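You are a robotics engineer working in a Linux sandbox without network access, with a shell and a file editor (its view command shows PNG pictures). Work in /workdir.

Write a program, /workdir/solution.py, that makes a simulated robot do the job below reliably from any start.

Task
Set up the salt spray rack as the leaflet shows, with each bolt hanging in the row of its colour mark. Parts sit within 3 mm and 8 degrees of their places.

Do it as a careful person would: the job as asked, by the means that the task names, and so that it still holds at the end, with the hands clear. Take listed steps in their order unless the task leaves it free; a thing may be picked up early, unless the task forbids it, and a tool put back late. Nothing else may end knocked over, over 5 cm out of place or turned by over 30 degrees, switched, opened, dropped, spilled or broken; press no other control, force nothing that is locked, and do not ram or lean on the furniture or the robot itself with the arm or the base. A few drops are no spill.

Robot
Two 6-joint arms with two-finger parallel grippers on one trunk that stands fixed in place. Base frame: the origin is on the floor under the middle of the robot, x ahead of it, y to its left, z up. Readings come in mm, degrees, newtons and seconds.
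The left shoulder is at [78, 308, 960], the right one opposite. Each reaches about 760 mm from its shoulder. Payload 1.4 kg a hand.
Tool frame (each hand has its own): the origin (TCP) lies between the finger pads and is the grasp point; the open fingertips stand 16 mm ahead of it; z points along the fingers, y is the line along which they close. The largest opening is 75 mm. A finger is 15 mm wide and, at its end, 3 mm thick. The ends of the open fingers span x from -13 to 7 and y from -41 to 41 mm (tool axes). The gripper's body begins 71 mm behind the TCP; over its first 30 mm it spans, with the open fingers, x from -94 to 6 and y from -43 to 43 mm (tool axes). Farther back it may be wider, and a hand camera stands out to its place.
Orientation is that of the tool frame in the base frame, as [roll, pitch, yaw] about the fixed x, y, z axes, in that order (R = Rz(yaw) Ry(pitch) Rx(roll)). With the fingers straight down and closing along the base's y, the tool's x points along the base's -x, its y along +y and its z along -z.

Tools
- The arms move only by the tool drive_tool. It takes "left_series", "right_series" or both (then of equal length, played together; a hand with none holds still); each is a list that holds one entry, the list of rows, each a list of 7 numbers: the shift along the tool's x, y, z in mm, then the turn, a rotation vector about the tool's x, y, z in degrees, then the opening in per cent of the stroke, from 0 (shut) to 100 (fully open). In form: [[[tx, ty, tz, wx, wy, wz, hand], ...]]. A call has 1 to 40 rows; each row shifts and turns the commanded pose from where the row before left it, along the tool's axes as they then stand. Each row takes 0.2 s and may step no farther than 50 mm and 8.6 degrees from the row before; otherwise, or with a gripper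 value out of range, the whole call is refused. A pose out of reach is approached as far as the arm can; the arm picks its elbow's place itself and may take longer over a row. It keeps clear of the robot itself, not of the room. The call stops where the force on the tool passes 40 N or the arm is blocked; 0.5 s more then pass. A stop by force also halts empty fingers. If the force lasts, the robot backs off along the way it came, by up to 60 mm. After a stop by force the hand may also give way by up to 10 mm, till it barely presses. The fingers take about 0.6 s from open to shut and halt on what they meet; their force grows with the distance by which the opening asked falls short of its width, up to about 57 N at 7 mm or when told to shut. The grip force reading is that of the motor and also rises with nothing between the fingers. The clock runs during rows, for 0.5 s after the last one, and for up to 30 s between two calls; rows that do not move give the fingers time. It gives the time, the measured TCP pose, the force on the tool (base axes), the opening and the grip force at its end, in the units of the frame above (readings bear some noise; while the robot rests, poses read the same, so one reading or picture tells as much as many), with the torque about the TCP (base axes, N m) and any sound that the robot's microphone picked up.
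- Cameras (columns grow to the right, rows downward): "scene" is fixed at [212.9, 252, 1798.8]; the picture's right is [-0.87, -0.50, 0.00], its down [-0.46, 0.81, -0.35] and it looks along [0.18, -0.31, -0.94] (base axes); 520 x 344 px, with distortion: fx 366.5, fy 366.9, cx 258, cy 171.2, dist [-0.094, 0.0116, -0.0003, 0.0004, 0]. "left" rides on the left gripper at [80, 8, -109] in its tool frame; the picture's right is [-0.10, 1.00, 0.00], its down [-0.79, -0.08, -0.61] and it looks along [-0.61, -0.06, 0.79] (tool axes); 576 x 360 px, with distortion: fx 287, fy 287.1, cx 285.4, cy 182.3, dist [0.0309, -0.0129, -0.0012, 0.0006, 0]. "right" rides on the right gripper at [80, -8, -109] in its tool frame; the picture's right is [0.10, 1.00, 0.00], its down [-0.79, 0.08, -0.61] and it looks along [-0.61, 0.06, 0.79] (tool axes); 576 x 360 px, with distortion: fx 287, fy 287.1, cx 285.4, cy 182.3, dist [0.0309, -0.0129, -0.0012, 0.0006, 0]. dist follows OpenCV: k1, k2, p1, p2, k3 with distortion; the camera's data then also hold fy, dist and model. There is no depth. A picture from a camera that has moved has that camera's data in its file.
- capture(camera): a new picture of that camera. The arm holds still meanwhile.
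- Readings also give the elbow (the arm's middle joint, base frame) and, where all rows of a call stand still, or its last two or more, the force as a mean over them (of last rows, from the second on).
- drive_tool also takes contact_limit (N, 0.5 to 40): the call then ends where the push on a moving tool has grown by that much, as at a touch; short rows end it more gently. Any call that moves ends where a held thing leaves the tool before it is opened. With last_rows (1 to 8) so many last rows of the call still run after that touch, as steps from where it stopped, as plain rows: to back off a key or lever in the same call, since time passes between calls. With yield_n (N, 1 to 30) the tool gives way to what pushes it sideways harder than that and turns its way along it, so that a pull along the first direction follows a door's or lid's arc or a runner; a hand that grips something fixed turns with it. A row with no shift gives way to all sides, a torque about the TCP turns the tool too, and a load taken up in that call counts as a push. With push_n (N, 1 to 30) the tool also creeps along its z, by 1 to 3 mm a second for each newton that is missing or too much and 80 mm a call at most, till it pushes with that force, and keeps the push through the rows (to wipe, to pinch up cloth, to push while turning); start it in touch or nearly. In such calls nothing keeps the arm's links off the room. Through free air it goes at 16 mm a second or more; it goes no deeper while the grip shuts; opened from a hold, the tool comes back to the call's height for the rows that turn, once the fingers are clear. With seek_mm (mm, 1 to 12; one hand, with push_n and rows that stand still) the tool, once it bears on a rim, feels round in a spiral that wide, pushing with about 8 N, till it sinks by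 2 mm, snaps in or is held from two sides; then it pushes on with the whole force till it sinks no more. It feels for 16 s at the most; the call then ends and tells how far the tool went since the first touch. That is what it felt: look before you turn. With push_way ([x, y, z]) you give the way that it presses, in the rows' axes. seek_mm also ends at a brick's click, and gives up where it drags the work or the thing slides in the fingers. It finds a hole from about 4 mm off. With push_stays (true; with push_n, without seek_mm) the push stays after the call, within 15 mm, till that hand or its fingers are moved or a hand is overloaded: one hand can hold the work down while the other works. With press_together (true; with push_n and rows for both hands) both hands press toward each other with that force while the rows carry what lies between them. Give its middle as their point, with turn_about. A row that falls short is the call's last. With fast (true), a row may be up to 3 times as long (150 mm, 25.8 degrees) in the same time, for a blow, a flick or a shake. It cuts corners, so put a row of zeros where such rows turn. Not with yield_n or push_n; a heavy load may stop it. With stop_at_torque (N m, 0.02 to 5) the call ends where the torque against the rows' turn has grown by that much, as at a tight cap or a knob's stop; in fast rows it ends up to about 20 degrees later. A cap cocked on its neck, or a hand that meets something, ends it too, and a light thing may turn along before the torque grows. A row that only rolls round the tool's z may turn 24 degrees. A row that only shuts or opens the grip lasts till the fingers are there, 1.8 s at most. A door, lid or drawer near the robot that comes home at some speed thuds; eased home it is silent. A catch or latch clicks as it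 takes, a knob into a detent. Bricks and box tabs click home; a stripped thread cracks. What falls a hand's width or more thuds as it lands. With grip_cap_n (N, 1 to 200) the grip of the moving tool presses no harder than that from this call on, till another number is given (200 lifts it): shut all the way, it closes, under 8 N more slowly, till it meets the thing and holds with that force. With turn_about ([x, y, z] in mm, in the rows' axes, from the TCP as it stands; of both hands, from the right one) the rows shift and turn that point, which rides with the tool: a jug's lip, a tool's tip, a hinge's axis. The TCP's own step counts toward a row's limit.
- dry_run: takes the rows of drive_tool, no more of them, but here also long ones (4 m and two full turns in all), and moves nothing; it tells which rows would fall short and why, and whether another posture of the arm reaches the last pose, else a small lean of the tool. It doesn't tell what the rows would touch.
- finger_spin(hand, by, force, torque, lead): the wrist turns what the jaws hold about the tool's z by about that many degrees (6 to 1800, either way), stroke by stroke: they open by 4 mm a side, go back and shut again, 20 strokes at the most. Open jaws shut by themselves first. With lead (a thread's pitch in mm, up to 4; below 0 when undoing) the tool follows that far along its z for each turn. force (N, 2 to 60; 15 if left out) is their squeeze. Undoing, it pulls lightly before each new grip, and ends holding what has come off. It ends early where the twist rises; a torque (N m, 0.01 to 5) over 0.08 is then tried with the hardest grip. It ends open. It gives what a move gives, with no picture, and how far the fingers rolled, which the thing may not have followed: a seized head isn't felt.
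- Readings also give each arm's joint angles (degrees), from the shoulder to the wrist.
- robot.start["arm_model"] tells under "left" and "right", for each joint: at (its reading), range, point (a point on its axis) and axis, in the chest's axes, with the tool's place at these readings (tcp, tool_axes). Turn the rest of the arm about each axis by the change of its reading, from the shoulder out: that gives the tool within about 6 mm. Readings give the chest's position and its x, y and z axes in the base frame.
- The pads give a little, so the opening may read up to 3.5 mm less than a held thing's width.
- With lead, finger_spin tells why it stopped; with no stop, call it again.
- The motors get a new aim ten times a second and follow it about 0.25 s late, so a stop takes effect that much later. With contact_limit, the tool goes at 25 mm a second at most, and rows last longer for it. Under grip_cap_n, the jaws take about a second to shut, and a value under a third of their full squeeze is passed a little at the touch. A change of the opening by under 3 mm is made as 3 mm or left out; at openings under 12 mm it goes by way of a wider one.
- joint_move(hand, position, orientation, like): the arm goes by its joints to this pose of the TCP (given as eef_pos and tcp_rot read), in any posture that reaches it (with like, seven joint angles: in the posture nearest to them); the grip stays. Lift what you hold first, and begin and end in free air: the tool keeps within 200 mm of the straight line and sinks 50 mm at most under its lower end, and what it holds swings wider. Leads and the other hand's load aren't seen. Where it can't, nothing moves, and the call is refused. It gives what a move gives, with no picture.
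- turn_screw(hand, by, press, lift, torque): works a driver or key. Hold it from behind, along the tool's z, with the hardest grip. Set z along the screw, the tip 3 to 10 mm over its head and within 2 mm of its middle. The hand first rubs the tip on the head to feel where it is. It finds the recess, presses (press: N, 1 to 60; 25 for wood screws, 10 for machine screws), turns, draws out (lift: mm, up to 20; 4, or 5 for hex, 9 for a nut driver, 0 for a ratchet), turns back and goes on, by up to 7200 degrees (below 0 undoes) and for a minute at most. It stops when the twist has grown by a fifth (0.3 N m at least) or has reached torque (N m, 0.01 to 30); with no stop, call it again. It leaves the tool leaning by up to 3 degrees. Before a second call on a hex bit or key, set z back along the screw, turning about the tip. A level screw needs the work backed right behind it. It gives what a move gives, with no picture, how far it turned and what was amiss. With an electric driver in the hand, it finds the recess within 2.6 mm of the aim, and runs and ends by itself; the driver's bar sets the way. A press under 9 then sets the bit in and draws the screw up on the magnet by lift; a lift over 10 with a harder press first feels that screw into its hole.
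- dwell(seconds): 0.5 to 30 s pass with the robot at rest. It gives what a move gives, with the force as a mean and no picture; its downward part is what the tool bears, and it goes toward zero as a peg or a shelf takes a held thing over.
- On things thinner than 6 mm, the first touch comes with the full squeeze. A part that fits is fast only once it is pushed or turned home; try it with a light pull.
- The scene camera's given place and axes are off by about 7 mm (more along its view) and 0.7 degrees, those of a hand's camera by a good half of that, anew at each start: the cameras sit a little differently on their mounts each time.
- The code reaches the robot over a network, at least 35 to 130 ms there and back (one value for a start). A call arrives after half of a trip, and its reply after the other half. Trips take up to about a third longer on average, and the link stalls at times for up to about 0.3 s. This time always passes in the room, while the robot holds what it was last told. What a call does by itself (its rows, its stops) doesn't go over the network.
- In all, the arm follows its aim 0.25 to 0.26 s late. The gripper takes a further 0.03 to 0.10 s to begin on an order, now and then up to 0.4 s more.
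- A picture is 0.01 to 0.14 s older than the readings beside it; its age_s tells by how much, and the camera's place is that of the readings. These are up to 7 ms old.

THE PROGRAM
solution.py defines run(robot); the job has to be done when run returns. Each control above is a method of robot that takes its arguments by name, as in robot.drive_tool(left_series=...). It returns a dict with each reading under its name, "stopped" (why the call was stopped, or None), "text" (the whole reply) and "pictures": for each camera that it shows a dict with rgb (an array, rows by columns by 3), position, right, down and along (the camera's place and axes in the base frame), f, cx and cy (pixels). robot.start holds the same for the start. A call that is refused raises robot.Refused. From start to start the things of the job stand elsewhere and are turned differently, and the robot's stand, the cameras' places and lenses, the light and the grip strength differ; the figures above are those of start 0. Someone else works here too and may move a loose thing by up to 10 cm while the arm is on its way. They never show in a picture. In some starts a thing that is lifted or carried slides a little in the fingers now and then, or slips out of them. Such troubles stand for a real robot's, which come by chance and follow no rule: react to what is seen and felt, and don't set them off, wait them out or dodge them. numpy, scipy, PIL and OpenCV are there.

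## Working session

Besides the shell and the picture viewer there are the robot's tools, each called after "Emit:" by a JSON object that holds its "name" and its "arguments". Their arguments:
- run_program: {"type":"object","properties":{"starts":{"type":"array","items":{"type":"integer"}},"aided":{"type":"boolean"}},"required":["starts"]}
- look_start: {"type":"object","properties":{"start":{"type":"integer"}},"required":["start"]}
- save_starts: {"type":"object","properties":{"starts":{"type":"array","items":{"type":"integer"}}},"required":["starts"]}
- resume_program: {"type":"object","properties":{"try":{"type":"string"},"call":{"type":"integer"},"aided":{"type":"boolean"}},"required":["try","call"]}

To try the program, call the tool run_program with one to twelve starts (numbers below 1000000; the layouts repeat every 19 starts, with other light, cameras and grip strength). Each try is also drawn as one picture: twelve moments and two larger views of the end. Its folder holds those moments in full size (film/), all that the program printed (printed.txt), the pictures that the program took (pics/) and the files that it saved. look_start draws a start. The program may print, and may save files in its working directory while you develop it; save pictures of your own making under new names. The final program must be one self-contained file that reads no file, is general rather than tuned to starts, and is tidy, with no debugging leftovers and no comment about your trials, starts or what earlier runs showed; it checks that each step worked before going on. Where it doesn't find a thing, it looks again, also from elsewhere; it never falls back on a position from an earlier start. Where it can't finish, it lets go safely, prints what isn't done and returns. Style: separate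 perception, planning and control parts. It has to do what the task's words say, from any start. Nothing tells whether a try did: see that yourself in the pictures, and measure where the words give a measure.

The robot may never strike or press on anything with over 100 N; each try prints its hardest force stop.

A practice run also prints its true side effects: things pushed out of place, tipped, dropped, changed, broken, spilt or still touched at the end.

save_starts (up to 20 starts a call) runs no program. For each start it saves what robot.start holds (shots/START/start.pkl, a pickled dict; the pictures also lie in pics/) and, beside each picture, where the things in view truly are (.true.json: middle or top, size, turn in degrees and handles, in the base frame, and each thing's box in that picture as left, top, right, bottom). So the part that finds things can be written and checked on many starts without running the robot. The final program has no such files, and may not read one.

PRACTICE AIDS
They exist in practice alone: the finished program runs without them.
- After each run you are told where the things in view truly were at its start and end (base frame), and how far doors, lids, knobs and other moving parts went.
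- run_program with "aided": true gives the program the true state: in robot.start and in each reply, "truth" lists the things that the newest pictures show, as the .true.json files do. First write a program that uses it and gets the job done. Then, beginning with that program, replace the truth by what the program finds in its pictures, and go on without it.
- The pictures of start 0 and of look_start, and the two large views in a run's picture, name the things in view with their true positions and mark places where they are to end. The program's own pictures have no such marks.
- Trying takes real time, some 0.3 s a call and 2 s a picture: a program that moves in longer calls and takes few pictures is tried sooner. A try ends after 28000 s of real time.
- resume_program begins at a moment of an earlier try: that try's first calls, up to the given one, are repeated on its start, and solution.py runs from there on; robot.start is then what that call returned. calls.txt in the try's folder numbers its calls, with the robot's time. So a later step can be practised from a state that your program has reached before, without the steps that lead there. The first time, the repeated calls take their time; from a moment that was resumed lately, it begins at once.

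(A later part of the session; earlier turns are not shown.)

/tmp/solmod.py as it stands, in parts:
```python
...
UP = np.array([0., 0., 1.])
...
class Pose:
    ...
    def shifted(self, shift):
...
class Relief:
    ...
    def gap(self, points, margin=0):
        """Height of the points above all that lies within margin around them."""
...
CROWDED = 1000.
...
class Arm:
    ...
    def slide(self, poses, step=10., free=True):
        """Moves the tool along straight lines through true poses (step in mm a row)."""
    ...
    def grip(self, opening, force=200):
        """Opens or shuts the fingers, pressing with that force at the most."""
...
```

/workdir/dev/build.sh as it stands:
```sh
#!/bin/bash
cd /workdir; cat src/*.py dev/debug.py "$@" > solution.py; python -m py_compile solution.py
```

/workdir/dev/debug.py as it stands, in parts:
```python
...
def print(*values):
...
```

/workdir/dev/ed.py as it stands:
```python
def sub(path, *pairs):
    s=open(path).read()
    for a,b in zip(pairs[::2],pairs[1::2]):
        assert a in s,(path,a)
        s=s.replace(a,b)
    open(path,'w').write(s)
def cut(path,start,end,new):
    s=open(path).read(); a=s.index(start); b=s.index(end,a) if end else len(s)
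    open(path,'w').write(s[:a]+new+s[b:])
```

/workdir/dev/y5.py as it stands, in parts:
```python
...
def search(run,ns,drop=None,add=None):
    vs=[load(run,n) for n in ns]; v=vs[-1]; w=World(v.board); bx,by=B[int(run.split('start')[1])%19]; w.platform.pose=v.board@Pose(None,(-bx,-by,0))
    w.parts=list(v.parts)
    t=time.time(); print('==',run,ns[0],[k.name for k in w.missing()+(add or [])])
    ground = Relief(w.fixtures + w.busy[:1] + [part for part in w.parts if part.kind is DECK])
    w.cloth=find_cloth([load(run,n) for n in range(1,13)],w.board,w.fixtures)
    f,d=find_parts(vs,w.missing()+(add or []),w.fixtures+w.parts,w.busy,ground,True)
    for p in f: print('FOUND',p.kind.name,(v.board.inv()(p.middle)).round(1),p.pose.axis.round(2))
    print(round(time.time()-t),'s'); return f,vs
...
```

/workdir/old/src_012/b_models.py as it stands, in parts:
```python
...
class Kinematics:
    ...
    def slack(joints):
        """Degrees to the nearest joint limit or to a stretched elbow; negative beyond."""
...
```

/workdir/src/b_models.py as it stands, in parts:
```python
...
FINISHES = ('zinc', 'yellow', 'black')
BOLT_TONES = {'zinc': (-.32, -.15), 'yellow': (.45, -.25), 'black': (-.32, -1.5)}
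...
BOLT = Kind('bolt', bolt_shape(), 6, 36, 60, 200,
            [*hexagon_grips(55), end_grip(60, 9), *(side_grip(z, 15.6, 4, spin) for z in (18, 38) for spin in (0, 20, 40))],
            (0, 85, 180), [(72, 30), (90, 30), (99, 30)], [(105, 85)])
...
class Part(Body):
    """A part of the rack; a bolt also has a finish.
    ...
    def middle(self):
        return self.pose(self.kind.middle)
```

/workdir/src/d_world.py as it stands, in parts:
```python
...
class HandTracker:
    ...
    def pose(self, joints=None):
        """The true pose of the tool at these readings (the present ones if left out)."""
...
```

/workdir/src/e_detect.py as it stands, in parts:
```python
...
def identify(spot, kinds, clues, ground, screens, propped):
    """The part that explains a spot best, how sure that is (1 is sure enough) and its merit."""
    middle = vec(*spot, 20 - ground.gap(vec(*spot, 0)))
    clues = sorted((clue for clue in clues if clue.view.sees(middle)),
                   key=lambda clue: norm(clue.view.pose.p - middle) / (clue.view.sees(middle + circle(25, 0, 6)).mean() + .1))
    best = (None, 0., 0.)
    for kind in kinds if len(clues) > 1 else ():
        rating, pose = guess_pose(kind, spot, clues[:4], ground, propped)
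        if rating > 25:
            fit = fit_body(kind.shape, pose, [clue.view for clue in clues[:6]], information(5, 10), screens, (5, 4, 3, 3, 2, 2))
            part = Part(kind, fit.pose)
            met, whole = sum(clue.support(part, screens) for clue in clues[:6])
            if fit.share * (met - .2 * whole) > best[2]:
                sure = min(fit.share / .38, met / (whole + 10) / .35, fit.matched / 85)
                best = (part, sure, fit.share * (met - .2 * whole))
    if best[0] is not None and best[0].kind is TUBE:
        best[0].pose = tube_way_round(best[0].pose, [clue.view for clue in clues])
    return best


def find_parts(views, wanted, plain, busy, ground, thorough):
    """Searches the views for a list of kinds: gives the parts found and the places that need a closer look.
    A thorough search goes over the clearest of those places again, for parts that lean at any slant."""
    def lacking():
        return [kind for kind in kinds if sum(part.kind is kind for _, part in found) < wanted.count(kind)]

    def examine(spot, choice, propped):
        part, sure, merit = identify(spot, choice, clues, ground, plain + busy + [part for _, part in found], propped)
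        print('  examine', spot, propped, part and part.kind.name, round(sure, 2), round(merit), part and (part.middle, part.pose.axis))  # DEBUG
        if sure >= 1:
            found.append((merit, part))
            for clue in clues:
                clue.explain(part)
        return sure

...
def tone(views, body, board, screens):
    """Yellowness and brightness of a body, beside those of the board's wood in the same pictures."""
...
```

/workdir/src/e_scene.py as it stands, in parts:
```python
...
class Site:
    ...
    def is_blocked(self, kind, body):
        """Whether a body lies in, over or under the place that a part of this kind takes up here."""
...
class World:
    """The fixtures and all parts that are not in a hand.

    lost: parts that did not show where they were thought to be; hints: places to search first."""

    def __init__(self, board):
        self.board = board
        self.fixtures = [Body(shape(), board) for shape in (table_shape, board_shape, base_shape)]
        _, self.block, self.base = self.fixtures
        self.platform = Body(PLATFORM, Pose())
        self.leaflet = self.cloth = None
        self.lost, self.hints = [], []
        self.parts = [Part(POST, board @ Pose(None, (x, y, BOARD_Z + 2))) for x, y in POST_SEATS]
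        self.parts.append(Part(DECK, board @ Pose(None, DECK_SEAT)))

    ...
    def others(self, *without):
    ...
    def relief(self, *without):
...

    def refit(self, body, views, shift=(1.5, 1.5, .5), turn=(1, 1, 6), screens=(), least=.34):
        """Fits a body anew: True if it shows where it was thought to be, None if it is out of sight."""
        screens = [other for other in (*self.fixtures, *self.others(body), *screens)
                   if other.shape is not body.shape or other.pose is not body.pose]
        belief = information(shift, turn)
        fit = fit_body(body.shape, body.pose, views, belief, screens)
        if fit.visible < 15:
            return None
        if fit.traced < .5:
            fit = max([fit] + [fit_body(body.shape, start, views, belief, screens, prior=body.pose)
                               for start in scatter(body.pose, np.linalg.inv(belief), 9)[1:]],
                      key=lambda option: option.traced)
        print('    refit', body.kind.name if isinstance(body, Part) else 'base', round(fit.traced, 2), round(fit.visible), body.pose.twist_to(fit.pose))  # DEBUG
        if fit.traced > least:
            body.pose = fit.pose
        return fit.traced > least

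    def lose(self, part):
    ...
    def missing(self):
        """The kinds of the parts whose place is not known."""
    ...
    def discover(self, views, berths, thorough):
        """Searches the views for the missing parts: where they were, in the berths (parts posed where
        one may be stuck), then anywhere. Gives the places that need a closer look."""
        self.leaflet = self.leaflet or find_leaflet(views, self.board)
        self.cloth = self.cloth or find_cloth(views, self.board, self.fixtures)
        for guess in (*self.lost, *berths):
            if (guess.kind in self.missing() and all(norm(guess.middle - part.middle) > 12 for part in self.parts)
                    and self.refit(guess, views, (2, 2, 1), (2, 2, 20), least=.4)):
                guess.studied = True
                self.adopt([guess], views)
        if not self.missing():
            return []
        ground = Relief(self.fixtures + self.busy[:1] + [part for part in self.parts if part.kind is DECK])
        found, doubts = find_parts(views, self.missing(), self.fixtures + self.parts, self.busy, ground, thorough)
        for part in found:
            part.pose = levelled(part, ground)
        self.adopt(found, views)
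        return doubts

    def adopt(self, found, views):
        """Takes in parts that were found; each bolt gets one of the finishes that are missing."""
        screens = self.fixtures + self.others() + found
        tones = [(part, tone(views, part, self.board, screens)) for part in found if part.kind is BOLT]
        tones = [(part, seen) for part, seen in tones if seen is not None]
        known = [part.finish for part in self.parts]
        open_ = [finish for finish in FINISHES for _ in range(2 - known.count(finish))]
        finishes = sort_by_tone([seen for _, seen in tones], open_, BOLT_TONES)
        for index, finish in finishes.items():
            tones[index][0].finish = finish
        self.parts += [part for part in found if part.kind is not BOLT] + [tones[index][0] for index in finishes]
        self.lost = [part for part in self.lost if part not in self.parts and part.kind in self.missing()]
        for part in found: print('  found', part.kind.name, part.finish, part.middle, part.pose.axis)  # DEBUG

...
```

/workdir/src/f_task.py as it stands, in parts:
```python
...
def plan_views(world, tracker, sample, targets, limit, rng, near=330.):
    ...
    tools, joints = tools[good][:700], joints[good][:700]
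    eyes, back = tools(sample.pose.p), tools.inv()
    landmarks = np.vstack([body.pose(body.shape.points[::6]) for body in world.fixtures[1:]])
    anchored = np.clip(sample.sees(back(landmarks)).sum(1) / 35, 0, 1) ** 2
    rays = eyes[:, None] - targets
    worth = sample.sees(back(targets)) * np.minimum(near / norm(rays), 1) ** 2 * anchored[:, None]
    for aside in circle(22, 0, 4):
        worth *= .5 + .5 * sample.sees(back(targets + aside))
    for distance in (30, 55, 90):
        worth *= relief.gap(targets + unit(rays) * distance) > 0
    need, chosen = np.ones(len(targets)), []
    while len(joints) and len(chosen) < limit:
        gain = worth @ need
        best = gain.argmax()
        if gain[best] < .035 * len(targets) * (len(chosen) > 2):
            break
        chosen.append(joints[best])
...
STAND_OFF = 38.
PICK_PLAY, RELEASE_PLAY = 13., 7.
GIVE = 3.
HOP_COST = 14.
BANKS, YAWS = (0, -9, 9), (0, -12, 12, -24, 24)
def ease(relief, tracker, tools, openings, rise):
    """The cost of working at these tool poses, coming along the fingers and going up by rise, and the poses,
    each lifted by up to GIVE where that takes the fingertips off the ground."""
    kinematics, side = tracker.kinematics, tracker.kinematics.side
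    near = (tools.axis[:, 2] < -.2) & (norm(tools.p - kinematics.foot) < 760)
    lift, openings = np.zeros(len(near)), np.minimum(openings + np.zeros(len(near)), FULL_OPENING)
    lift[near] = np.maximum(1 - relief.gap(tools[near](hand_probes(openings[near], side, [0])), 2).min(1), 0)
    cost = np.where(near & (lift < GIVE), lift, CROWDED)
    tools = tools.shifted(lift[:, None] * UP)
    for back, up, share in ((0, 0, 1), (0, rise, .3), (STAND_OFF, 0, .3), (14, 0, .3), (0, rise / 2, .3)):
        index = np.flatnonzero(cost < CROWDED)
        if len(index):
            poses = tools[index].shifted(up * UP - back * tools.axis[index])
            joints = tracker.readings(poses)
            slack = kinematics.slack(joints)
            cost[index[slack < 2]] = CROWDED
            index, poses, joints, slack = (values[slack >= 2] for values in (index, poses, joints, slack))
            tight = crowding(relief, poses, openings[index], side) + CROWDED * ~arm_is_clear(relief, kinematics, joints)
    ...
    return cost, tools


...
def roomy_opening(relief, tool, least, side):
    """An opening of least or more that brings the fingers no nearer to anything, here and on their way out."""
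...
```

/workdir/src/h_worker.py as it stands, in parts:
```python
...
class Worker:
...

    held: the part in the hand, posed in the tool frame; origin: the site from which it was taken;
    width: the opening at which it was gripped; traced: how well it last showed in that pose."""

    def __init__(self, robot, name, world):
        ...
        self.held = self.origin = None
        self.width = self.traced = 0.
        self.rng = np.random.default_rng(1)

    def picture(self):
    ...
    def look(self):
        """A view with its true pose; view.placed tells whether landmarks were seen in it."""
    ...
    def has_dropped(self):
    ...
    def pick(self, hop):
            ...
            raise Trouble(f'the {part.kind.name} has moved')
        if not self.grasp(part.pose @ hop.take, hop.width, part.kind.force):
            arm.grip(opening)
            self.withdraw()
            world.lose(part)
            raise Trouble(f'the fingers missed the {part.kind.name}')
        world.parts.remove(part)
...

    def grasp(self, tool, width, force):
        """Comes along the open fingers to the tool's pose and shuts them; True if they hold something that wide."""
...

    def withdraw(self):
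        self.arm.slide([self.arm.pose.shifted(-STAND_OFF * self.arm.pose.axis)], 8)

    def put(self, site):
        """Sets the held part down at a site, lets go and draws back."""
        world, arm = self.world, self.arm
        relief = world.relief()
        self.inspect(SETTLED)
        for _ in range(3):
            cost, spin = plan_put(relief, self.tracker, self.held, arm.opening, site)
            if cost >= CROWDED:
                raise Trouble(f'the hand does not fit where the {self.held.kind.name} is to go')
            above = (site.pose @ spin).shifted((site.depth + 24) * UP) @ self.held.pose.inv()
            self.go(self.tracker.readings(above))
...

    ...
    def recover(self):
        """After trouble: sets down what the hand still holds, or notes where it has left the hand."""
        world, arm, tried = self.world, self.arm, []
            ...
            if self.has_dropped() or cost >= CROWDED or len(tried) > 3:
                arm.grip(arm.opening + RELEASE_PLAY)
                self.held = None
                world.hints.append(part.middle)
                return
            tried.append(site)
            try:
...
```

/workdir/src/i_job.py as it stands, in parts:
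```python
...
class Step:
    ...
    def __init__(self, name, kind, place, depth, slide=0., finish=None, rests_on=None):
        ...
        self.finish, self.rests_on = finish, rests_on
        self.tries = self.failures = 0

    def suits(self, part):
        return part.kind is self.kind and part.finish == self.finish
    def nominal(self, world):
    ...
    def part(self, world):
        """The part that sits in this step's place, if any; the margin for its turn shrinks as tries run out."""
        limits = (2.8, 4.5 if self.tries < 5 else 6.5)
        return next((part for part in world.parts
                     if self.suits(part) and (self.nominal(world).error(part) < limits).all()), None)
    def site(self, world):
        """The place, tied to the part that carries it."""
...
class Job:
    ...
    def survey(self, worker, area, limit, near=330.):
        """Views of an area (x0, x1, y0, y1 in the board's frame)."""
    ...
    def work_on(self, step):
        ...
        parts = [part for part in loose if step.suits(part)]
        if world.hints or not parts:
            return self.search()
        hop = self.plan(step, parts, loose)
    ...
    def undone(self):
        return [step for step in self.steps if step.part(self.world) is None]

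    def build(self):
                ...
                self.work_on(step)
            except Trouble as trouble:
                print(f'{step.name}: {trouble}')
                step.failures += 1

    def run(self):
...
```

```bash
cd /workdir && mkdir -p old/src_019 && cp src/*.py old/src_019/ && cd dev && python3 - <<'E'
from ed import *
# reach margin
sub('../src/f_task.py','''            slack = kinematics.slack(joints)
            cost[index[slack < 2]] = CROWDED
''','''            slack = np.where(joints[:, 2] > ELBOW_BEND, kinematics.slack(joints), -1)
            cost[index[slack < 2]] = CROWDED
''','''GIVE = 3.
''','''GIVE, ELBOW_BEND = 3., 42.
''','''    for distance in (30, 55, 90):''','''    for distance in (16, 32, 55, 90):''')
# strictness
sub('../src/e_detect.py','def find_parts(views, wanted, plain, busy, ground, thorough):','def find_parts(views, wanted, plain, busy, ground, least, thorough):',
'''gives the parts found and the places that need a closer look.
    A thorough search goes over the clearest of those places again, for parts that lean at any slant."""''',
'''gives the parts that are found with a sureness of least or more, and
    the places that need a closer look. A thorough search goes over the clearest of those again, for parts at any slant."""''',
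'''        if sure >= 1:
            found.append''','''        if sure >= least:
            found.append''','''            if sure >= 1:
                spots''','''            if sure >= least:
                spots''','how sure that is (1 is sure enough) and','how sure that is (1 is beyond doubt) and')
sub('../src/e_scene.py','''    lost: parts that did not show where they were thought to be; hints: places to search first."""''',
'''    lost: parts that did not show where they were thought to be; hints: places to search first;
    demand: how sure a find has to be, which eases as searches fail."""''',
'''        self.lost, self.hints = [], []
''','''        self.lost, self.hints, self.demand = [], [], 1.
''',
'screens=(), least=.34):','screens=(), least=.34, sight=15):',
'if fit.visible < 15:','if fit.visible < sight:',
'(2, 2, 1), (2, 2, 20), least=.4)):','(2, 2, 1), (2, 2, 20), least=.4, sight=50)):',
'''self.busy, ground, thorough)
''','''self.busy, ground,
                                   self.demand, thorough)
''',
'''        self.adopt(found, views)
        return doubts''','''        self.adopt(found, views)
        self.demand = max(self.demand - .05 * (not found), .78)
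        return doubts''',
'''        """Takes in parts that were found; each bolt gets one of the finishes that are missing."""
        screens = self.fixtures + self.others() + found
        tones = [(part, tone(views, part, self.board, screens)) for part in found if part.kind is BOLT]
        tones = [(part, seen) for part, seen in tones if seen is not None]
        known = [part.finish for part in self.parts]
        open_ = [finish for finish in FINISHES for _ in range(2 - known.count(finish))]
''','''        """Takes in parts that were found; each bolt gets one of the finishes that are missing."""
        screens = self.fixtures + self.others() + found
        known = [part.finish for part in self.parts]
        open_ = [finish for finish in FINISHES for _ in range(2 - known.count(finish))]
        tones = [(part, tone(views, part, self.board, screens)) for part in found if part.kind is BOLT]
        tones = [(part, BOLT_TONES[part.finish] if seen is None else seen)
                 for part, seen in tones if seen is not None or part.finish in open_]
''')
sub('../src/h_worker.py','''    width: the opening at which it was gripped; traced: how well it last showed in that pose."""''',
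'''    width: the opening at which it was gripped; traced: how well it last showed in that pose;
    astride: whether the fingers have gone down to a part and not drawn back from it yet."""''',
'''        self.width = self.traced = 0.
''','''        self.width = self.traced = 0.
        self.astride = False
''',
'''        if not self.grasp(part.pose @ hop.take, hop.width, part.kind.force):
            arm.grip(opening)
            self.withdraw()
            world.lose(part)
            raise''','''        self.astride = True
        if not self.grasp(part.pose @ hop.take, hop.width, part.kind.force):
            world.lose(part)
            arm.grip(opening)
            raise''',
'''    def withdraw(self):
        self.arm.slide([self.arm.pose.shifted(-STAND_OFF * self.arm.pose.axis)], 8)
''','''    def let_go(self, part):
        """Opens the fingers and leaves the held part to the world, as this body."""
        arm = self.arm
        opening = max(arm.opening, self.width) + RELEASE_PLAY + 2
        arm.grip(roomy_opening(self.world.relief(), arm.pose, opening, arm.side))
        self.held = None
        self.world.parts.append(part)

    def withdraw(self):
        """Draws the open fingers back along themselves."""
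        if self.astride:
            self.arm.slide([self.arm.pose.shifted(-STAND_OFF * self.arm.pose.axis)], 8)
            self.astride = False
''',
'''        world, arm = self.world, self.arm
        part = Part(self.held.kind, site.lands or site.pose, self.held.finish)
        arm.grip(roomy_opening(world.relief(), arm.pose, arm.opening + RELEASE_PLAY + 2, arm.side))
        self.held = None
        world.parts.append(part)
        self.withdraw()
        if not world.refit(part, [self.look()], (1.5, 1.5, 1) if site.depth else (4, 4, 1), (1.5, 1.5, 6)):
''','''        world, part = self.world, Part(self.held.kind, site.lands or site.pose, self.held.finish)
        self.let_go(part)
        self.withdraw()
        doubt = (1.5, 1.5, 1) if site.depth else (4, 4, 1), (1.5, 1.5, 6)
        shows = world.refit(part, [self.look()], *doubt)
        if shows is None:
            shows = world.refit(part, self.survey(part.crown, 3, 200), *doubt)
        if not shows:
''',
'''        """After trouble: sets down what the hand still holds, or notes where it has left the hand."""''',
'''        """After trouble: sets down what the hand still holds, or notes where it has left the hand, and draws back."""''',
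'''                arm.grip(arm.opening + RELEASE_PLAY)
                self.held = None
                world.hints.append(part.middle)
                return
''','''                self.let_go(part)
                world.lose(part)
                break
''',
'''            except Trouble as trouble:
                print(trouble)
''','''            except Trouble as trouble:
                print(trouble)
        self.withdraw()
''')
sub('../src/b_models.py','''        return self.pose(self.kind.middle)''','''        return self.pose(self.kind.middle)

    @property
    def crown(self):
        """The part's highest points."""
        skin = self.pose(self.kind.skin)
        return skin[skin[:, 2] > skin[:, 2].max() - 3]''')
sub('../src/i_job.py','''        self.tries = self.failures = 0
''','''        self.tries = self.failures = 0
        self.passed = False
''','''        """The part that sits in this step's place, if any; the margin for its turn shrinks as tries run out."""
        limits = (2.8, 4.5 if self.tries < 5 else 6.5)
''','''        """The part that sits in this step's place, if any. The first tries have to meet narrower limits."""
        limits = (3, 6.2) if self.passed or self.tries > 4 else (2.7, 4)
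''','''        if world.hints or not parts:
''','''        if world.hints or not parts or any(step.nominal(world).is_blocked(step.kind, part) for part in world.lost):
''','''        return [step for step in self.steps if step.part(self.world) is None]
''','''        for step in self.steps:
            step.passed = step.part(self.world) is not None
        return [step for step in self.steps if not step.passed]
''')
E
cat ../src/d_world.py | sed -n 120,215p
```

```text
        hands = [hand_shape(opening) for _, opening in shots]
        belief = information(4, .4)
        self.mount = fit_carrier([(view, hand.points, hand.tangents) for view, hand in zip(views, hands)], Pose(),
                                 nominal, belief, scatter(nominal, np.linalg.inv(belief), 16), (4, 3, 2, 2)).pose
        self.sample = views[-1]
        self.sample.free &= ~self.sample.cover([Body(hands[-1], Pose())], 3)

    def locate(self, picture, opening, landmarks, screens):
        """The view with its true pose and without the hand's pixels, and whether the landmarks bear that pose out."""
        view = View(picture)
        view.pose = self.mount
        view.free &= ~view.cover([Body(hand_shape(opening), Pose())], 3)
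        prior, spread = self.tracker.pose(), self.tracker.spread()
        doubt = np.sqrt(np.trace(spread[:3, :3])) + 5 * np.sqrt(np.trace(spread[3:, 3:]))
        best = None
        for widen, count in ((1, 1), (9, 40)) if doubt < 6 else ((1, 40), (2, 160)):
            starts = scatter(prior, widen * spread, count)
            for reaches in ((6, 4, 3), (2, 2)):
                view.pose = starts[0] @ self.mount
                fit = fit_carrier([(view, *visible_edges(view, landmarks, screens))], self.mount, prior,
                                  np.linalg.inv(widen * spread), starts, reaches)
                starts = [fit.pose]
            if best is None or fit.matched > 1.08 * best.matched + 10:
                best = fit
            if best.share > .55:
                break
        view.fit = best  # DEBUG
        placed = best.share > .35 and best.matched > 20
        if placed:
            self.tracker.learn(best)
        view.pose = self.tracker.pose() @ self.mount
        return view, placed


PAD_GIVE = .8


def squeezed(kind, pose, hold, opening):
    """A part's pose in the tool frame after the fingers have shut on it: drawn to their middle,
    and turned toward its hold as far as their opening tells."""
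    turns = rot(np.linspace(1, 0, 9)[:, None] * turn_of(align(pose.R @ hold.R[:, 1], vec(0, 1, 0)))) @ pose.R
    point = hold(vec(0, 0, 9))
    poses = Pose(turns, pose(point) * [1, 0, 1] - turns @ point)
    x, y, z = np.moveaxis(poses(kind.skin), -1, 0)
    pinched = np.where((z < FINGER_TIP + 1) & (x < 7) & (x > finger_back(z) - 1), y, 0)
    return poses[(abs(np.ptp(pinched, axis=1) - opening - PAD_GIVE) + np.linspace(0, 1, 9)).argmin()]


def rolled(part, opening):
    """A held part's pose; a hexagon that leaves the fingers at this opening has rolled onto its flats."""
    if part.kind.period != 60 or abs(opening + PAD_GIVE - 24) > 1.5:
        return part.pose
    spin = np.degrees(np.arctan2(part.pose.R[1, 0], part.pose.R[1, 1]))
    return part.pose @ Pose(rot(-((spin + 30) % 60 - 30) * UP))


def fit_held(held, view, mount, belief, screens, before):
    """A held part's pose in the tool frame, the share of its edges that is traced there, and whether it has slid.

    belief is the information matrix of its pose so far, before the share traced so far (1 if that pose is in doubt).
    A slide counts where it shows plainly, the more so the larger it is, or where the old pose no longer fits as it did."""
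    def fitted(start, hold, prior=None):
        return fit_body(held.shape, start, [view], hold, screens, prior=prior, offset=offset)

    def evidence(fit):
        return (fit.traced - .4) * fit.visible

    def is_plain(fit):
        return fit.traced * min(fit.visible / kept.visible, 1) > .4 + min(norm(grip.twist_to(fit.pose)[3:]), 15) / 100

    tool = view.pose @ mount.inv()
    part = tool @ held.pose
    grip = Pose(part.R, tool(vec(0, 0, 9)))
    offset = grip.inv() @ part
    kept = fitted(grip, belief)
    if kept.visible < 18:
        return held.pose, before, False
    near, far = information((3, .6, 3), (1, 8, 2), tool.R), information((4, 1, 4), (8, 20, 8), tool.R)
    faded = kept.traced < before - .07
    fits = [fitted(grip, near)]
    if faded or kept.traced < .55:
        fits += [fitted(start, near, grip) for start in scatter(grip, np.linalg.inv(near), 12)[1:]]
        fits += [fitted(grip.shifted(-drop * UP), near) for drop in (3, 5.5, 8, 11)]
    if kept.traced < .35:
        fits += [fitted(start, far, grip) for start in scatter(grip, np.linalg.inv(far), 20)]
    if kept.traced < .35 or before == 1:
        fits += [fitted(grip.moved(np.append(np.zeros(3), way * swing * tool.R[:, 1])), far, grip)
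                 for swing in range(16, 97, 8) for way in (-1, 1)]
    moved = max(filter(is_plain, fits), key=evidence, default=kept)
    pixels = [view.project((fit.pose @ offset)(held.kind.skin)) for fit in (kept, moved)]
    slid = (evidence(moved) > evidence(kept) + (.06 if faded else .15) * kept.visible
            and norm(pixels[1] - pixels[0]).mean() > 1.2)
    print('    inspect', 'SLID' * int(slid), round(kept.traced, 2), round(moved.traced, 2), round(kept.visible), round(moved.visible), round(norm(pixels[1] - pixels[0]).mean(), 1), held.pose.twist_to(tool.inv() @ kept.pose @ offset), held.pose.twist_to(tool.inv() @ moved.pose @ offset))  # DEBUG
    fit = moved if slid else kept
    return tool.inv() @ fit.pose @ offset if fit.traced > .3 else held.pose, fit.traced, slid
```

```bash
cd /workdir/dev && python3 - <<'E'
from ed import *
sub('../src/h_worker.py','''        opening = max(arm.opening, self.width) + RELEASE_PLAY + 2
''','''        opening = (self.width if self.has_dropped() else arm.opening) + RELEASE_PLAY + 2
''','''            self.arm.slide([self.arm.pose.shifted(-STAND_OFF * self.arm.pose.axis)], 8)
            self.astride = False
''','''            self.astride = False
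            self.arm.slide([self.arm.pose.shifted(-STAND_OFF * self.arm.pose.axis)], 8)
''','''                self.let_go(part)
                world.lose(part)
''','''                part.pose = part.pose.shifted(-max(relief.gap(part.pose(part.kind.skin)).min(), 0) * UP)
                self.let_go(part)
                world.lose(part)
''')
sub('y5.py','w.busy,ground,True)','w.busy,ground,1,True)')
E
cd /workdir && bash dev/build.sh && cd dev && (timeout 570 python3 w3.py 0 1 9 12 14 16 17 4 > /tmp/w3a.txt & timeout 570 python3 w3.py 7 15 3 11 5 18 10 2 > /tmp/w3b.txt; wait; cat /tmp/w3a.txt /tmp/w3b.txt | cut -c1-330)
```

```text
L 0 1 18s nut:23/w24/t35
L 0 -1 20s nut:23/w24/t35 | tube:35/w32/t0>fl90 5/w32/t40
L 1 1 18s 
L 9 1 19s tube:34/w32/t36/s19
L 9 -1 15s 
L 12 1 21s bolt:27/w28/t40
L 12 -1 25s bolt:68/w16/t46>fl85 13/w28/t15
L 14 1 16s bolt:21/w27/t24 | bolt:22/w28/t15/s12 | tube:39/w32/t51>fl90 6/w32/t35
L 14 -1 26s nut:29/w24/t15/narrow | bolt:26/w27/t18 | tube:39/w32/t51>fl90 6/w32/t35
L 16 1 20s tube:56/w32/t35>fl90 9/w32/t25
L 16 -1 19s 
L 17 1 28s nut:46/w28/t29>fl25 2/w24/t0
L 4 1 29s bolt:38/w28/t35
L 4 -1 21s 
L 7 1 24s bolt:24/w27/t29
L 7 -1 26s bolt:64/w16/t22>fl85 11/w28/t50
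L 15 1 24s bolt:27/w27/t38 | bolt:39/w27/t30/s9
L 15 -1 27s bolt:41/w24/t25/s13 | bolt:53/w16/t14>fl85 11/w28/t40
L 3 1 35s nut:39/w28/t30/s12 | nut:47/w28/t20>fl25 1/w24/t0 | bolt:27/w28/t30 | bolt:23/w27/t33
L 3 -1 46s nut:47/w28/t20>fl25 1/w24/t0 | nut:47/w14/t20>fl45 1/w24/t0 | bolt:21/w27/t25
L 11 1 32s bolt:56/w28/t30/s24>fl85 12/w28/t50 | bolt:57/w28/t35>fl85 11/w28/t30
L 11 -1 25s bolt:60/w16/t27>fl85 11/w28/t30 | bolt:24/w28/t30
L 5 1 25s 
L 18 1 20s nut:24/w28/t30
L 18 -1 23s nut:24/w28/t30 | bolt:54/w28/t35>fl85 12/w28/t35
L 10 1 26s nut:43/w28/t30
L 10 -1 25s nut:43/w28/t30
L 2 1 17s 
```

Emit:
{"name": "run_program", "arguments": {"starts": [121,114,130,118,125,131,132,126]}}

```text
start 121: the program ran to its end; ended at 947 s after 494 calls; force stops 1, the hardest at 40 N; side effects: none; picture: runs/020_start121/film.png
truly, at the start (base frame, mm): plated sample nut middle [308.0, -172.0, 759.0], turned -109.0 degrees; plated sample nut middle [489.0, -124.0, 759.0], turned 59.0 degrees; rack post middle [280.0, 365.0, 792.0], turned -90.0 degrees; rack post middle [280.0, 313.0, 792.0], turned -90.0 degrees; rack post middle [280.0, 261.0, 792.0], turned -90.0 degrees; rack post middle [280.0, 209.0, 792.0], turned -90.0 degrees; rack deck middle [410.0, 290.0, 775.0], turned -90.0 degrees; zinc sample bolt middle [369.0, -343.0, 782.0], turned -16.0 degrees; zinc sample bolt middle [548.0, -241.0, 750.0], turned 40.0 degrees; yellow sample bolt middle [189.0, -163.0, 770.0], turned 135.0 degrees; yellow sample bolt middle [240.0, -423.0, 770.0], turned -123.0 degrees; black sample bolt middle [337.0, -240.0, 782.0], turned -87.0 degrees; black sample bolt middle [338.0, -417.0, 770.0], turned 128.0 degrees; fog collector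 tube middle [513.0, -321.0, 782.0], turned 42.0 degrees; fog collector funnel middle [203.0, -312.0, 764.0], turned -15.0 degrees; salt spray rack base middle [360.0, 15.0, 770.0], turned -90.0 degrees
truly, at the end (base frame, mm): plated sample nut middle [325.0, -59.0, 775.0], turned -90.0 degrees; plated sample nut middle [325.0, -104.0, 775.0], turned -31.0 degrees; rack post middle [404.0, -12.0, 796.0], turned -149.0 degrees; rack post middle [404.0, 137.0, 796.0], turned -121.0 degrees; rack post middle [316.0, -12.0, 796.0], turned -120.0 degrees; rack post middle [316.0, 137.0, 796.0], turned -106.0 degrees; rack deck middle [360.0, 62.0, 839.0], turned -90.0 degrees; zinc sample bolt middle [393.0, 107.0, 812.0], turned 31.0 degrees; zinc sample bolt middle [327.0, 107.0, 812.0], turned 90.0 degrees; yellow sample bolt middle [326.0, 62.0, 812.0], turned -31.0 degrees; yellow sample bolt middle [394.0, 62.0, 812.0], turned -32.0 degrees; black sample bolt middle [326.0, 17.0, 812.0], turned -30.0 degrees; black sample bolt middle [394.0, 16.0, 812.0], turned -149.0 degrees; fog collector tube middle [388.0, -83.0, 799.0], turned 73.0 degrees; fog collector funnel middle [388.0, -82.0, 854.0], turned -75.0 degrees; orange cloth middle [479.0, -482.0, 761.0], its own corners [[546.0, -455.0, 757.0], [526.0, -567.0, 762.0], [533.0, -511.0, 792.0], [442.0, -396.0, 741.0]], 22% lying open
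a yellow bolt: the bolt is not where it was
a yellow bolt: a move was stopped: stopped in row 1 (right hand): the force on the tool passed its limit at 40 N (the readings are from after the stop); the commanded pose is now the measured one
a yellow bolt: the fingers missed the bolt
a yellow bolt: the bolt is not where it was
The rack is set up.

start 114: the program ran to its end; ended at 709 s after 397 calls; force stops 0; side effects: none; picture: runs/020_start114/film.png
truly, at the start (base frame, mm): plated sample nut middle [679.0, -213.0, 747.0], turned 103.0 degrees; plated sample nut middle [578.0, -465.0, 759.0], turned -10.0 degrees; rack post middle [430.0, 265.0, 792.0], turned -90.0 degrees; rack post middle [430.0, 213.0, 792.0], turned -90.0 degrees; rack post middle [430.0, 161.0, 792.0], turned -90.0 degrees; rack post middle [430.0, 109.0, 792.0], turned -90.0 degrees; rack deck middle [560.0, 190.0, 775.0], turned -90.0 degrees; zinc sample bolt middle [633.0, -351.0, 782.0], turned 69.0 degrees; zinc sample bolt middle [477.0, -347.0, 782.0], turned 123.0 degrees; yellow sample bolt middle [365.0, -192.0, 770.0], turned -142.0 degrees; yellow sample bolt middle [458.0, -270.0, 782.0], turned -101.0 degrees; black sample bolt middle [655.0, -453.0, 770.0], turned -39.0 degrees; black sample bolt middle [363.0, -467.0, 770.0], turned -67.0 degrees; fog collector tube middle [318.0, -358.0, 756.0], turned -94.0 degrees; fog collector funnel middle [471.0, -503.0, 764.0], turned 76.0 degrees; salt spray rack work board middle [510.0, -85.0, 761.0], turned -90.0 degrees
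truly, at the end (base frame, mm): plated sample nut middle [474.0, -205.0, 775.0], turned 91.0 degrees; plated sample nut middle [476.0, -159.0, 775.0], turned -29.0 degrees; rack post middle [467.0, 37.0, 796.0], turned -122.0 degrees; rack post middle [555.0, 37.0, 796.0], turned -106.0 degrees; rack post middle [555.0, -113.0, 796.0], turned -104.0 degrees; rack deck middle [511.0, -38.0, 839.0], turned -90.0 degrees; zinc sample bolt middle [476.0, 7.0, 812.0], turned 151.0 degrees; zinc sample bolt middle [544.0, 7.0, 812.0], turned -145.0 degrees; yellow sample bolt middle [476.0, -38.0, 812.0], turned -151.0 degrees; yellow sample bolt middle [544.0, -38.0, 812.0], turned -90.0 degrees; black sample bolt middle [477.0, -84.0, 812.0], turned 31.0 degrees; black sample bolt middle [544.0, -84.0, 812.0], turned 32.0 degrees; fog collector tube middle [539.0, -183.0, 799.0], turned 147.0 degrees; fog collector funnel middle [540.0, -184.0, 854.0], turned 118.0 degrees
a zinc bolt: there is no way to grip a zinc bolt
a zinc bolt: there is no way to grip a zinc bolt
a zinc bolt: there is no way to grip a zinc bolt
The rack is set up.

start 130: the program ran to its end; ended at 756 s after 435 calls; force stops 0; side effects: none; picture: runs/020_start130/film.png
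truly, at the start (base frame, mm): plated sample nut middle [371.0, -352.0, 754.0], turned 17.0 degrees; plated sample nut middle [390.0, -85.0, 759.0], turned -147.0 degrees; rack post middle [430.0, 365.0, 792.0], turned -90.0 degrees; rack post middle [430.0, 313.0, 792.0], turned -90.0 degrees; rack post middle [430.0, 261.0, 792.0], turned -90.0 degrees; rack post middle [430.0, 209.0, 792.0], turned -90.0 degrees; rack deck middle [560.0, 290.0, 775.0], turned -90.0 degrees; zinc sample bolt middle [677.0, -152.0, 770.0], turned 108.0 degrees; zinc sample bolt middle [359.0, -245.0, 770.0], turned -166.0 degrees; yellow sample bolt middle [668.0, -85.0, 770.0], turned -122.0 degrees; yellow sample bolt middle [621.0, -344.0, 782.0], turned -155.0 degrees; black sample bolt middle [619.0, -244.0, 782.0], turned 100.0 degrees; black sample bolt middle [409.0, -152.0, 782.0], turned 2.0 degrees; fog collector tube middle [697.0, -292.0, 756.0], turned -91.0 degrees; fog collector funnel middle [469.0, -424.0, 764.0], turned 166.0 degrees; salt spray rack base middle [510.0, 15.0, 770.0], turned -90.0 degrees
truly, at the end (base frame, mm): plated sample nut middle [475.0, -104.0, 775.0], turned 148.0 degrees; plated sample nut middle [475.0, -59.0, 775.0], turned 90.0 degrees; rack post middle [554.0, 137.0, 796.0], turned -119.0 degrees; rack post middle [466.0, 137.0, 796.0], turned -104.0 degrees; rack post middle [466.0, -13.0, 796.0], turned -120.0 degrees; rack post middle [554.0, -13.0, 796.0], turned -105.0 degrees; rack deck middle [510.0, 61.0, 839.0], turned -90.0 degrees; zinc sample bolt middle [475.0, 106.0, 812.0], turned 149.0 degrees; zinc sample bolt middle [544.0, 107.0, 812.0], turned -149.0 degrees; yellow sample bolt middle [476.0, 61.0, 812.0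], turned -89.0 degrees; yellow sample bolt middle [544.0, 61.0, 812.0], turned -149.0 degrees; black sample bolt middle [545.0, 16.0, 812.0], turned 150.0 degrees; black sample bolt middle [477.0, 16.0, 812.0], turned 31.0 degrees; fog collector tube middle [686.0, -158.0, 756.0], turned -19.0 degrees; fog collector funnel middle [538.0, -80.0, 783.0], turned -146.0 degrees
the funnel: the funnel does not show where it was set down
the funnel: the funnel does not show where it was set down
The rack is set up.

start 118: the program ran to its end; ended at 516 s after 316 calls; force stops 0; side effects: none; picture: runs/020_start118/film.png
truly, at the start (base frame, mm): plated sample nut middle [409.0, -514.0, 747.0], turned -89.0 degrees; plated sample nut middle [346.0, -444.0, 759.0], turned -164.0 degrees; rack post middle [380.0, 265.0, 792.0], turned -90.0 degrees; rack post middle [380.0, 213.0, 792.0], turned -90.0 degrees; rack post middle [380.0, 161.0, 792.0], turned -90.0 degrees; rack post middle [380.0, 109.0, 792.0], turned -90.0 degrees; rack deck middle [510.0, 190.0, 775.0], turned -90.0 degrees; zinc sample bolt middle [526.0, -255.0, 782.0], turned 95.0 degrees; zinc sample bolt middle [621.0, -378.0, 770.0], turned 27.0 degrees; yellow sample bolt middle [531.0, -478.0, 760.0], turned -3.0 degrees; yellow sample bolt middle [605.0, -435.0, 770.0], turned -12.0 degrees; black sample bolt middle [290.0, -391.0, 770.0], turned 153.0 degrees; black sample bolt middle [343.0, -220.0, 782.0], turned 45.0 degrees; fog collector tube middle [295.0, -236.0, 782.0], turned 91.0 degrees; fog collector funnel middle [607.0, -248.0, 764.0], turned -127.0 degrees; salt spray rack base middle [460.0, -85.0, 770.0], turned -90.0 degrees
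truly, at the end (base frame, mm): plated sample nut middle [425.0, -158.0, 775.0], turned -30.0 degrees; plated sample nut middle [424.0, -203.0, 775.0], turned -150.0 degrees; rack post middle [416.0, -113.0, 796.0], turned -135.0 degrees; rack post middle [504.0, 38.0, 796.0], turned -105.0 degrees; rack post middle [416.0, 38.0, 796.0], turned -106.0 degrees; rack post middle [504.0, -112.0, 796.0], turned -120.0 degrees; rack deck middle [460.0, -38.0, 839.0], turned -90.0 degrees; zinc sample bolt middle [494.0, 8.0, 812.0], turned 147.0 degrees; zinc sample bolt middle [427.0, 7.0, 812.0], turned 91.0 degrees; yellow sample bolt middle [426.0, -37.0, 812.0], turned 151.0 degrees; yellow sample bolt middle [495.0, -37.0, 812.0], turned 30.0 degrees; black sample bolt middle [427.0, -83.0, 812.0], turned 152.0 degrees; black sample bolt middle [494.0, -83.0, 812.0], turned 31.0 degrees; fog collector tube middle [488.0, -182.0, 799.0], turned 90.0 degrees; fog collector funnel middle [489.0, -182.0, 854.0], turned -117.0 degrees; orange cloth middle [580.0, -583.0, 760.0], its own corners [[646.0, -555.0, 756.0], [626.0, -667.0, 762.0], [633.0, -611.0, 792.0], [540.0, -505.0, 741.0]], 21% lying open
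The rack is set up.

start 125: the program ran to its end; ended at 873 s after 480 calls; force stops 0; side effects: none; picture: runs/020_start125/film.png
truly, at the start (base frame, mm): plated sample nut middle [435.0, -345.0, 759.0], turned 171.0 degrees; plated sample nut middle [637.0, -446.0, 747.0], turned 28.0 degrees; rack post middle [380.0, 265.0, 792.0], turned -90.0 degrees; rack post middle [380.0, 213.0, 792.0], turned -90.0 degrees; rack post middle [380.0, 161.0, 792.0], turned -90.0 degrees; rack post middle [380.0, 109.0, 792.0], turned -90.0 degrees; rack deck middle [510.0, 190.0, 775.0], turned -90.0 degrees; zinc sample bolt middle [324.0, -511.0, 770.0], turned -49.0 degrees; zinc sample bolt middle [370.0, -196.0, 782.0], turned 144.0 degrees; yellow sample bolt middle [627.0, -226.0, 750.0], turned 56.0 degrees; yellow sample bolt middle [297.0, -195.0, 770.0], turned -123.0 degrees; black sample bolt middle [447.0, -440.0, 782.0], turned -10.0 degrees; black sample bolt middle [634.0, -306.0, 750.0], turned -60.0 degrees; fog collector tube middle [294.0, -265.0, 782.0], turned -160.0 degrees; fog collector funnel middle [331.0, -410.0, 776.0], turned 171.0 degrees; salt spray rack work board middle [460.0, -85.0, 761.0], turned -90.0 degrees
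truly, at the end (base frame, mm): plated sample nut middle [425.0, -159.0, 775.0], turned 150.0 degrees; plated sample nut middle [425.0, -204.0, 775.0], turned 29.0 degrees; rack post middle [417.0, 37.0, 796.0], turned -121.0 degrees; rack post middle [505.0, 37.0, 796.0], turned -101.0 degrees; rack post middle [417.0, -113.0, 796.0], turned -118.0 degrees; rack post middle [505.0, -113.0, 796.0], turned -121.0 degrees; rack deck middle [461.0, -39.0, 839.0], turned -90.0 degrees; zinc sample bolt middle [495.0, 7.0, 812.0], turned -89.0 degrees; zinc sample bolt middle [427.0, 7.0, 812.0], turned -148.0 degrees; yellow sample bolt middle [428.0, -39.0, 812.0], turned 150.0 degrees; yellow sample bolt middle [496.0, -39.0, 812.0], turned 150.0 degrees; black sample bolt middle [495.0, -84.0, 812.0], turned 29.0 degrees; black sample bolt middle [428.0, -83.0, 812.0], turned -31.0 degrees; orange cloth middle [579.0, -582.0, 761.0], its own corners [[646.0, -555.0, 757.0], [626.0, -667.0, 762.0], [633.0, -611.0, 792.0], [542.0, -496.0, 741.0]], 22% lying open
a zinc bolt: the hand does not fit where the bolt is to go
the bolt does not show where it was set down
a zinc bolt: the hand does not fit where the bolt is to go
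a zinc bolt: the fingers missed the bolt
The rack is set up.

start 131: the program ran to its end; ended at 551 s after 339 calls; force stops 0; side effects: none; picture: runs/020_start131/film.png
truly, at the start (base frame, mm): plated sample nut middle [603.0, -161.0, 759.0], turned -115.0 degrees; plated sample nut middle [651.0, -251.0, 753.0], turned -1.0 degrees; rack post middle [430.0, 315.0, 792.0], turned -90.0 degrees; rack post middle [430.0, 263.0, 792.0], turned -90.0 degrees; rack post middle [430.0, 211.0, 792.0], turned -90.0 degrees; rack post middle [430.0, 159.0, 792.0], turned -90.0 degrees; rack deck middle [560.0, 240.0, 775.0], turned -90.0 degrees; zinc sample bolt middle [345.0, -174.0, 770.0], turned -171.0 degrees; zinc sample bolt middle [468.0, -268.0, 782.0], turned -164.0 degrees; yellow sample bolt middle [682.0, -151.0, 770.0], turned -2.0 degrees; yellow sample bolt middle [449.0, -474.0, 770.0], turned 113.0 degrees; black sample bolt middle [392.0, -140.0, 782.0], turned -81.0 degrees; black sample bolt middle [342.0, -376.0, 770.0], turned 31.0 degrees; fog collector tube middle [669.0, -324.0, 782.0], turned -133.0 degrees; fog collector funnel middle [348.0, -263.0, 764.0], turned 71.0 degrees; salt spray rack work board middle [510.0, -35.0, 761.0], turned -90.0 degrees
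truly, at the end (base frame, mm): plated sample nut middle [475.0, -109.0, 775.0], turned -150.0 degrees; plated sample nut middle [475.0, -154.0, 775.0], turned -30.0 degrees; rack post middle [466.0, -63.0, 796.0], turned -135.0 degrees; rack post middle [466.0, 87.0, 796.0], turned -121.0 degrees; rack post middle [554.0, 87.0, 796.0], turned -105.0 degrees; rack post middle [554.0, -63.0, 796.0], turned -119.0 degrees; rack deck middle [510.0, 11.0, 839.0], turned -90.0 degrees; zinc sample bolt middle [544.0, 56.0, 812.0], turned -150.0 degrees; zinc sample bolt middle [477.0, 56.0, 812.0], turned -89.0 degrees; yellow sample bolt middle [476.0, 11.0, 812.0], turned 31.0 degrees; yellow sample bolt middle [544.0, 11.0, 812.0], turned 151.0 degrees; black sample bolt middle [544.0, -34.0, 812.0], turned -28.0 degrees; black sample bolt middle [476.0, -34.0, 812.0], turned 91.0 degrees; fog collector tube middle [538.0, -133.0, 799.0], turned -118.0 degrees; fog collector funnel middle [538.0, -133.0, 854.0], turned 72.0 degrees
a nut: the hand does not fit where the nut is to go
The rack is set up.

start 132: the program ran to its end; ended at 645 s after 399 calls; force stops 0; side effects: none; picture: runs/020_start132/film.png
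truly, at the start (base frame, mm): plated sample nut middle [362.0, -297.0, 759.0], turned 77.0 degrees; plated sample nut middle [594.0, -377.0, 747.0], turned 162.0 degrees; rack post middle [330.0, 265.0, 792.0], turned -90.0 degrees; rack post middle [330.0, 213.0, 792.0], turned -90.0 degrees; rack post middle [330.0, 161.0, 792.0], turned -90.0 degrees; rack post middle [330.0, 109.0, 792.0], turned -90.0 degrees; rack deck middle [460.0, 190.0, 775.0], turned -90.0 degrees; zinc sample bolt middle [237.0, -230.0, 770.0], turned 30.0 degrees; zinc sample bolt middle [519.0, -278.0, 782.0], turned 159.0 degrees; yellow sample bolt middle [494.0, -435.0, 782.0], turned 107.0 degrees; yellow sample bolt middle [255.0, -336.0, 770.0], turned 31.0 degrees; black sample bolt middle [610.0, -345.0, 750.0], turned 102.0 degrees; black sample bolt middle [584.0, -428.0, 770.0], turned 83.0 degrees; fog collector tube middle [241.0, -458.0, 782.0], turned 31.0 degrees; fog collector funnel middle [335.0, -445.0, 778.0], turned -90.0 degrees; salt spray rack base middle [410.0, -85.0, 770.0], turned -90.0 degrees
truly, at the end (base frame, mm): plated sample nut middle [374.0, -158.0, 775.0], turned 90.0 degrees; plated sample nut middle [374.0, -203.0, 775.0], turned 91.0 degrees; rack post middle [367.0, 37.0, 796.0], turned -121.0 degrees; rack post middle [366.0, -112.0, 796.0], turned -136.0 degrees; rack post middle [455.0, 38.0, 796.0], turned -90.0 degrees; rack post middle [454.0, -113.0, 796.0], turned -120.0 degrees; rack deck middle [410.0, -37.0, 839.0], turned -90.0 degrees; zinc sample bolt middle [377.0, 8.0, 812.0], turned 149.0 degrees; zinc sample bolt middle [444.0, 8.0, 812.0], turned -146.0 degrees; yellow sample bolt middle [444.0, -38.0, 812.0],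 turned 149.0 degrees; yellow sample bolt middle [376.0, -37.0, 812.0], turned 32.0 degrees; black sample bolt middle [376.0, -83.0, 812.0], turned 90.0 degrees; black sample bolt middle [444.0, -82.0, 812.0], turned 90.0 degrees; fog collector tube middle [438.0, -182.0, 799.0], turned 91.0 degrees; fog collector funnel middle [439.0, -183.0, 854.0], turned -52.0 degrees; orange cloth middle [529.0, -582.0, 761.0], its own corners [[596.0, -555.0, 757.0], [576.0, -667.0, 762.0], [583.0, -611.0, 792.0], [492.0, -496.0, 741.0]], 22% lying open
a black bolt: a move was stopped: stopped in row 3 (right hand): the held thing left the tool; the commanded pose is now the measured one
The rack is set up.

start 126: the program ran to its end; ended at 541 s after 334 calls; force stops 0; side effects: none; picture: runs/020_start126/film.png
truly, at the start (base frame, mm): plated sample nut middle [606.0, -191.0, 759.0], turned -9.0 degrees; plated sample nut middle [450.0, -485.0, 747.0], turned 82.0 degrees; rack post middle [430.0, 315.0, 792.0], turned -90.0 degrees; rack post middle [430.0, 263.0, 792.0], turned -90.0 degrees; rack post middle [430.0, 211.0, 792.0], turned -90.0 degrees; rack post middle [430.0, 159.0, 792.0], turned -90.0 degrees; rack deck middle [560.0, 240.0, 775.0], turned -90.0 degrees; zinc sample bolt middle [661.0, -197.0, 770.0], turned 12.0 degrees; zinc sample bolt middle [564.0, -401.0, 782.0], turned 95.0 degrees; yellow sample bolt middle [342.0, -315.0, 770.0], turned 0.0 degrees; yellow sample bolt middle [697.0, -424.0, 750.0], turned 94.0 degrees; black sample bolt middle [360.0, -447.0, 770.0], turned -165.0 degrees; black sample bolt middle [456.0, -257.0, 782.0], turned -177.0 degrees; fog collector tube middle [388.0, -287.0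, 794.0], turned -118.0 degrees; fog collector funnel middle [345.0, -195.0, 764.0], turned -67.0 degrees; salt spray rack base middle [510.0, -35.0, 770.0], turned -90.0 degrees
truly, at the end (base frame, mm): plated sample nut middle [476.0, -154.0, 775.0], turned 29.0 degrees; plated sample nut middle [475.0, -109.0, 775.0], turned 150.0 degrees; rack post middle [467.0, -64.0, 796.0], turned -135.0 degrees; rack post middle [466.0, 87.0, 796.0], turned -118.0 degrees; rack post middle [554.0, 87.0, 796.0], turned -105.0 degrees; rack post middle [555.0, -63.0, 796.0], turned -104.0 degrees; rack deck middle [511.0, 12.0, 839.0], turned -90.0 degrees; zinc sample bolt middle [477.0, 57.0, 812.0], turned 91.0 degrees; zinc sample bolt middle [545.0, 57.0, 812.0], turned 151.0 degrees; yellow sample bolt middle [544.0, 12.0, 812.0], turned -29.0 degrees; yellow sample bolt middle [476.0, 12.0, 812.0], turned 150.0 degrees; black sample bolt middle [545.0, -33.0, 812.0], turned -89.0 degrees; black sample bolt middle [478.0, -33.0, 812.0], turned -149.0 degrees; fog collector tube middle [538.0, -134.0, 799.0], turned -103.0 degrees; fog collector funnel middle [539.0, -133.0, 854.0], turned -66.0 degrees
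The rack is set up.
```

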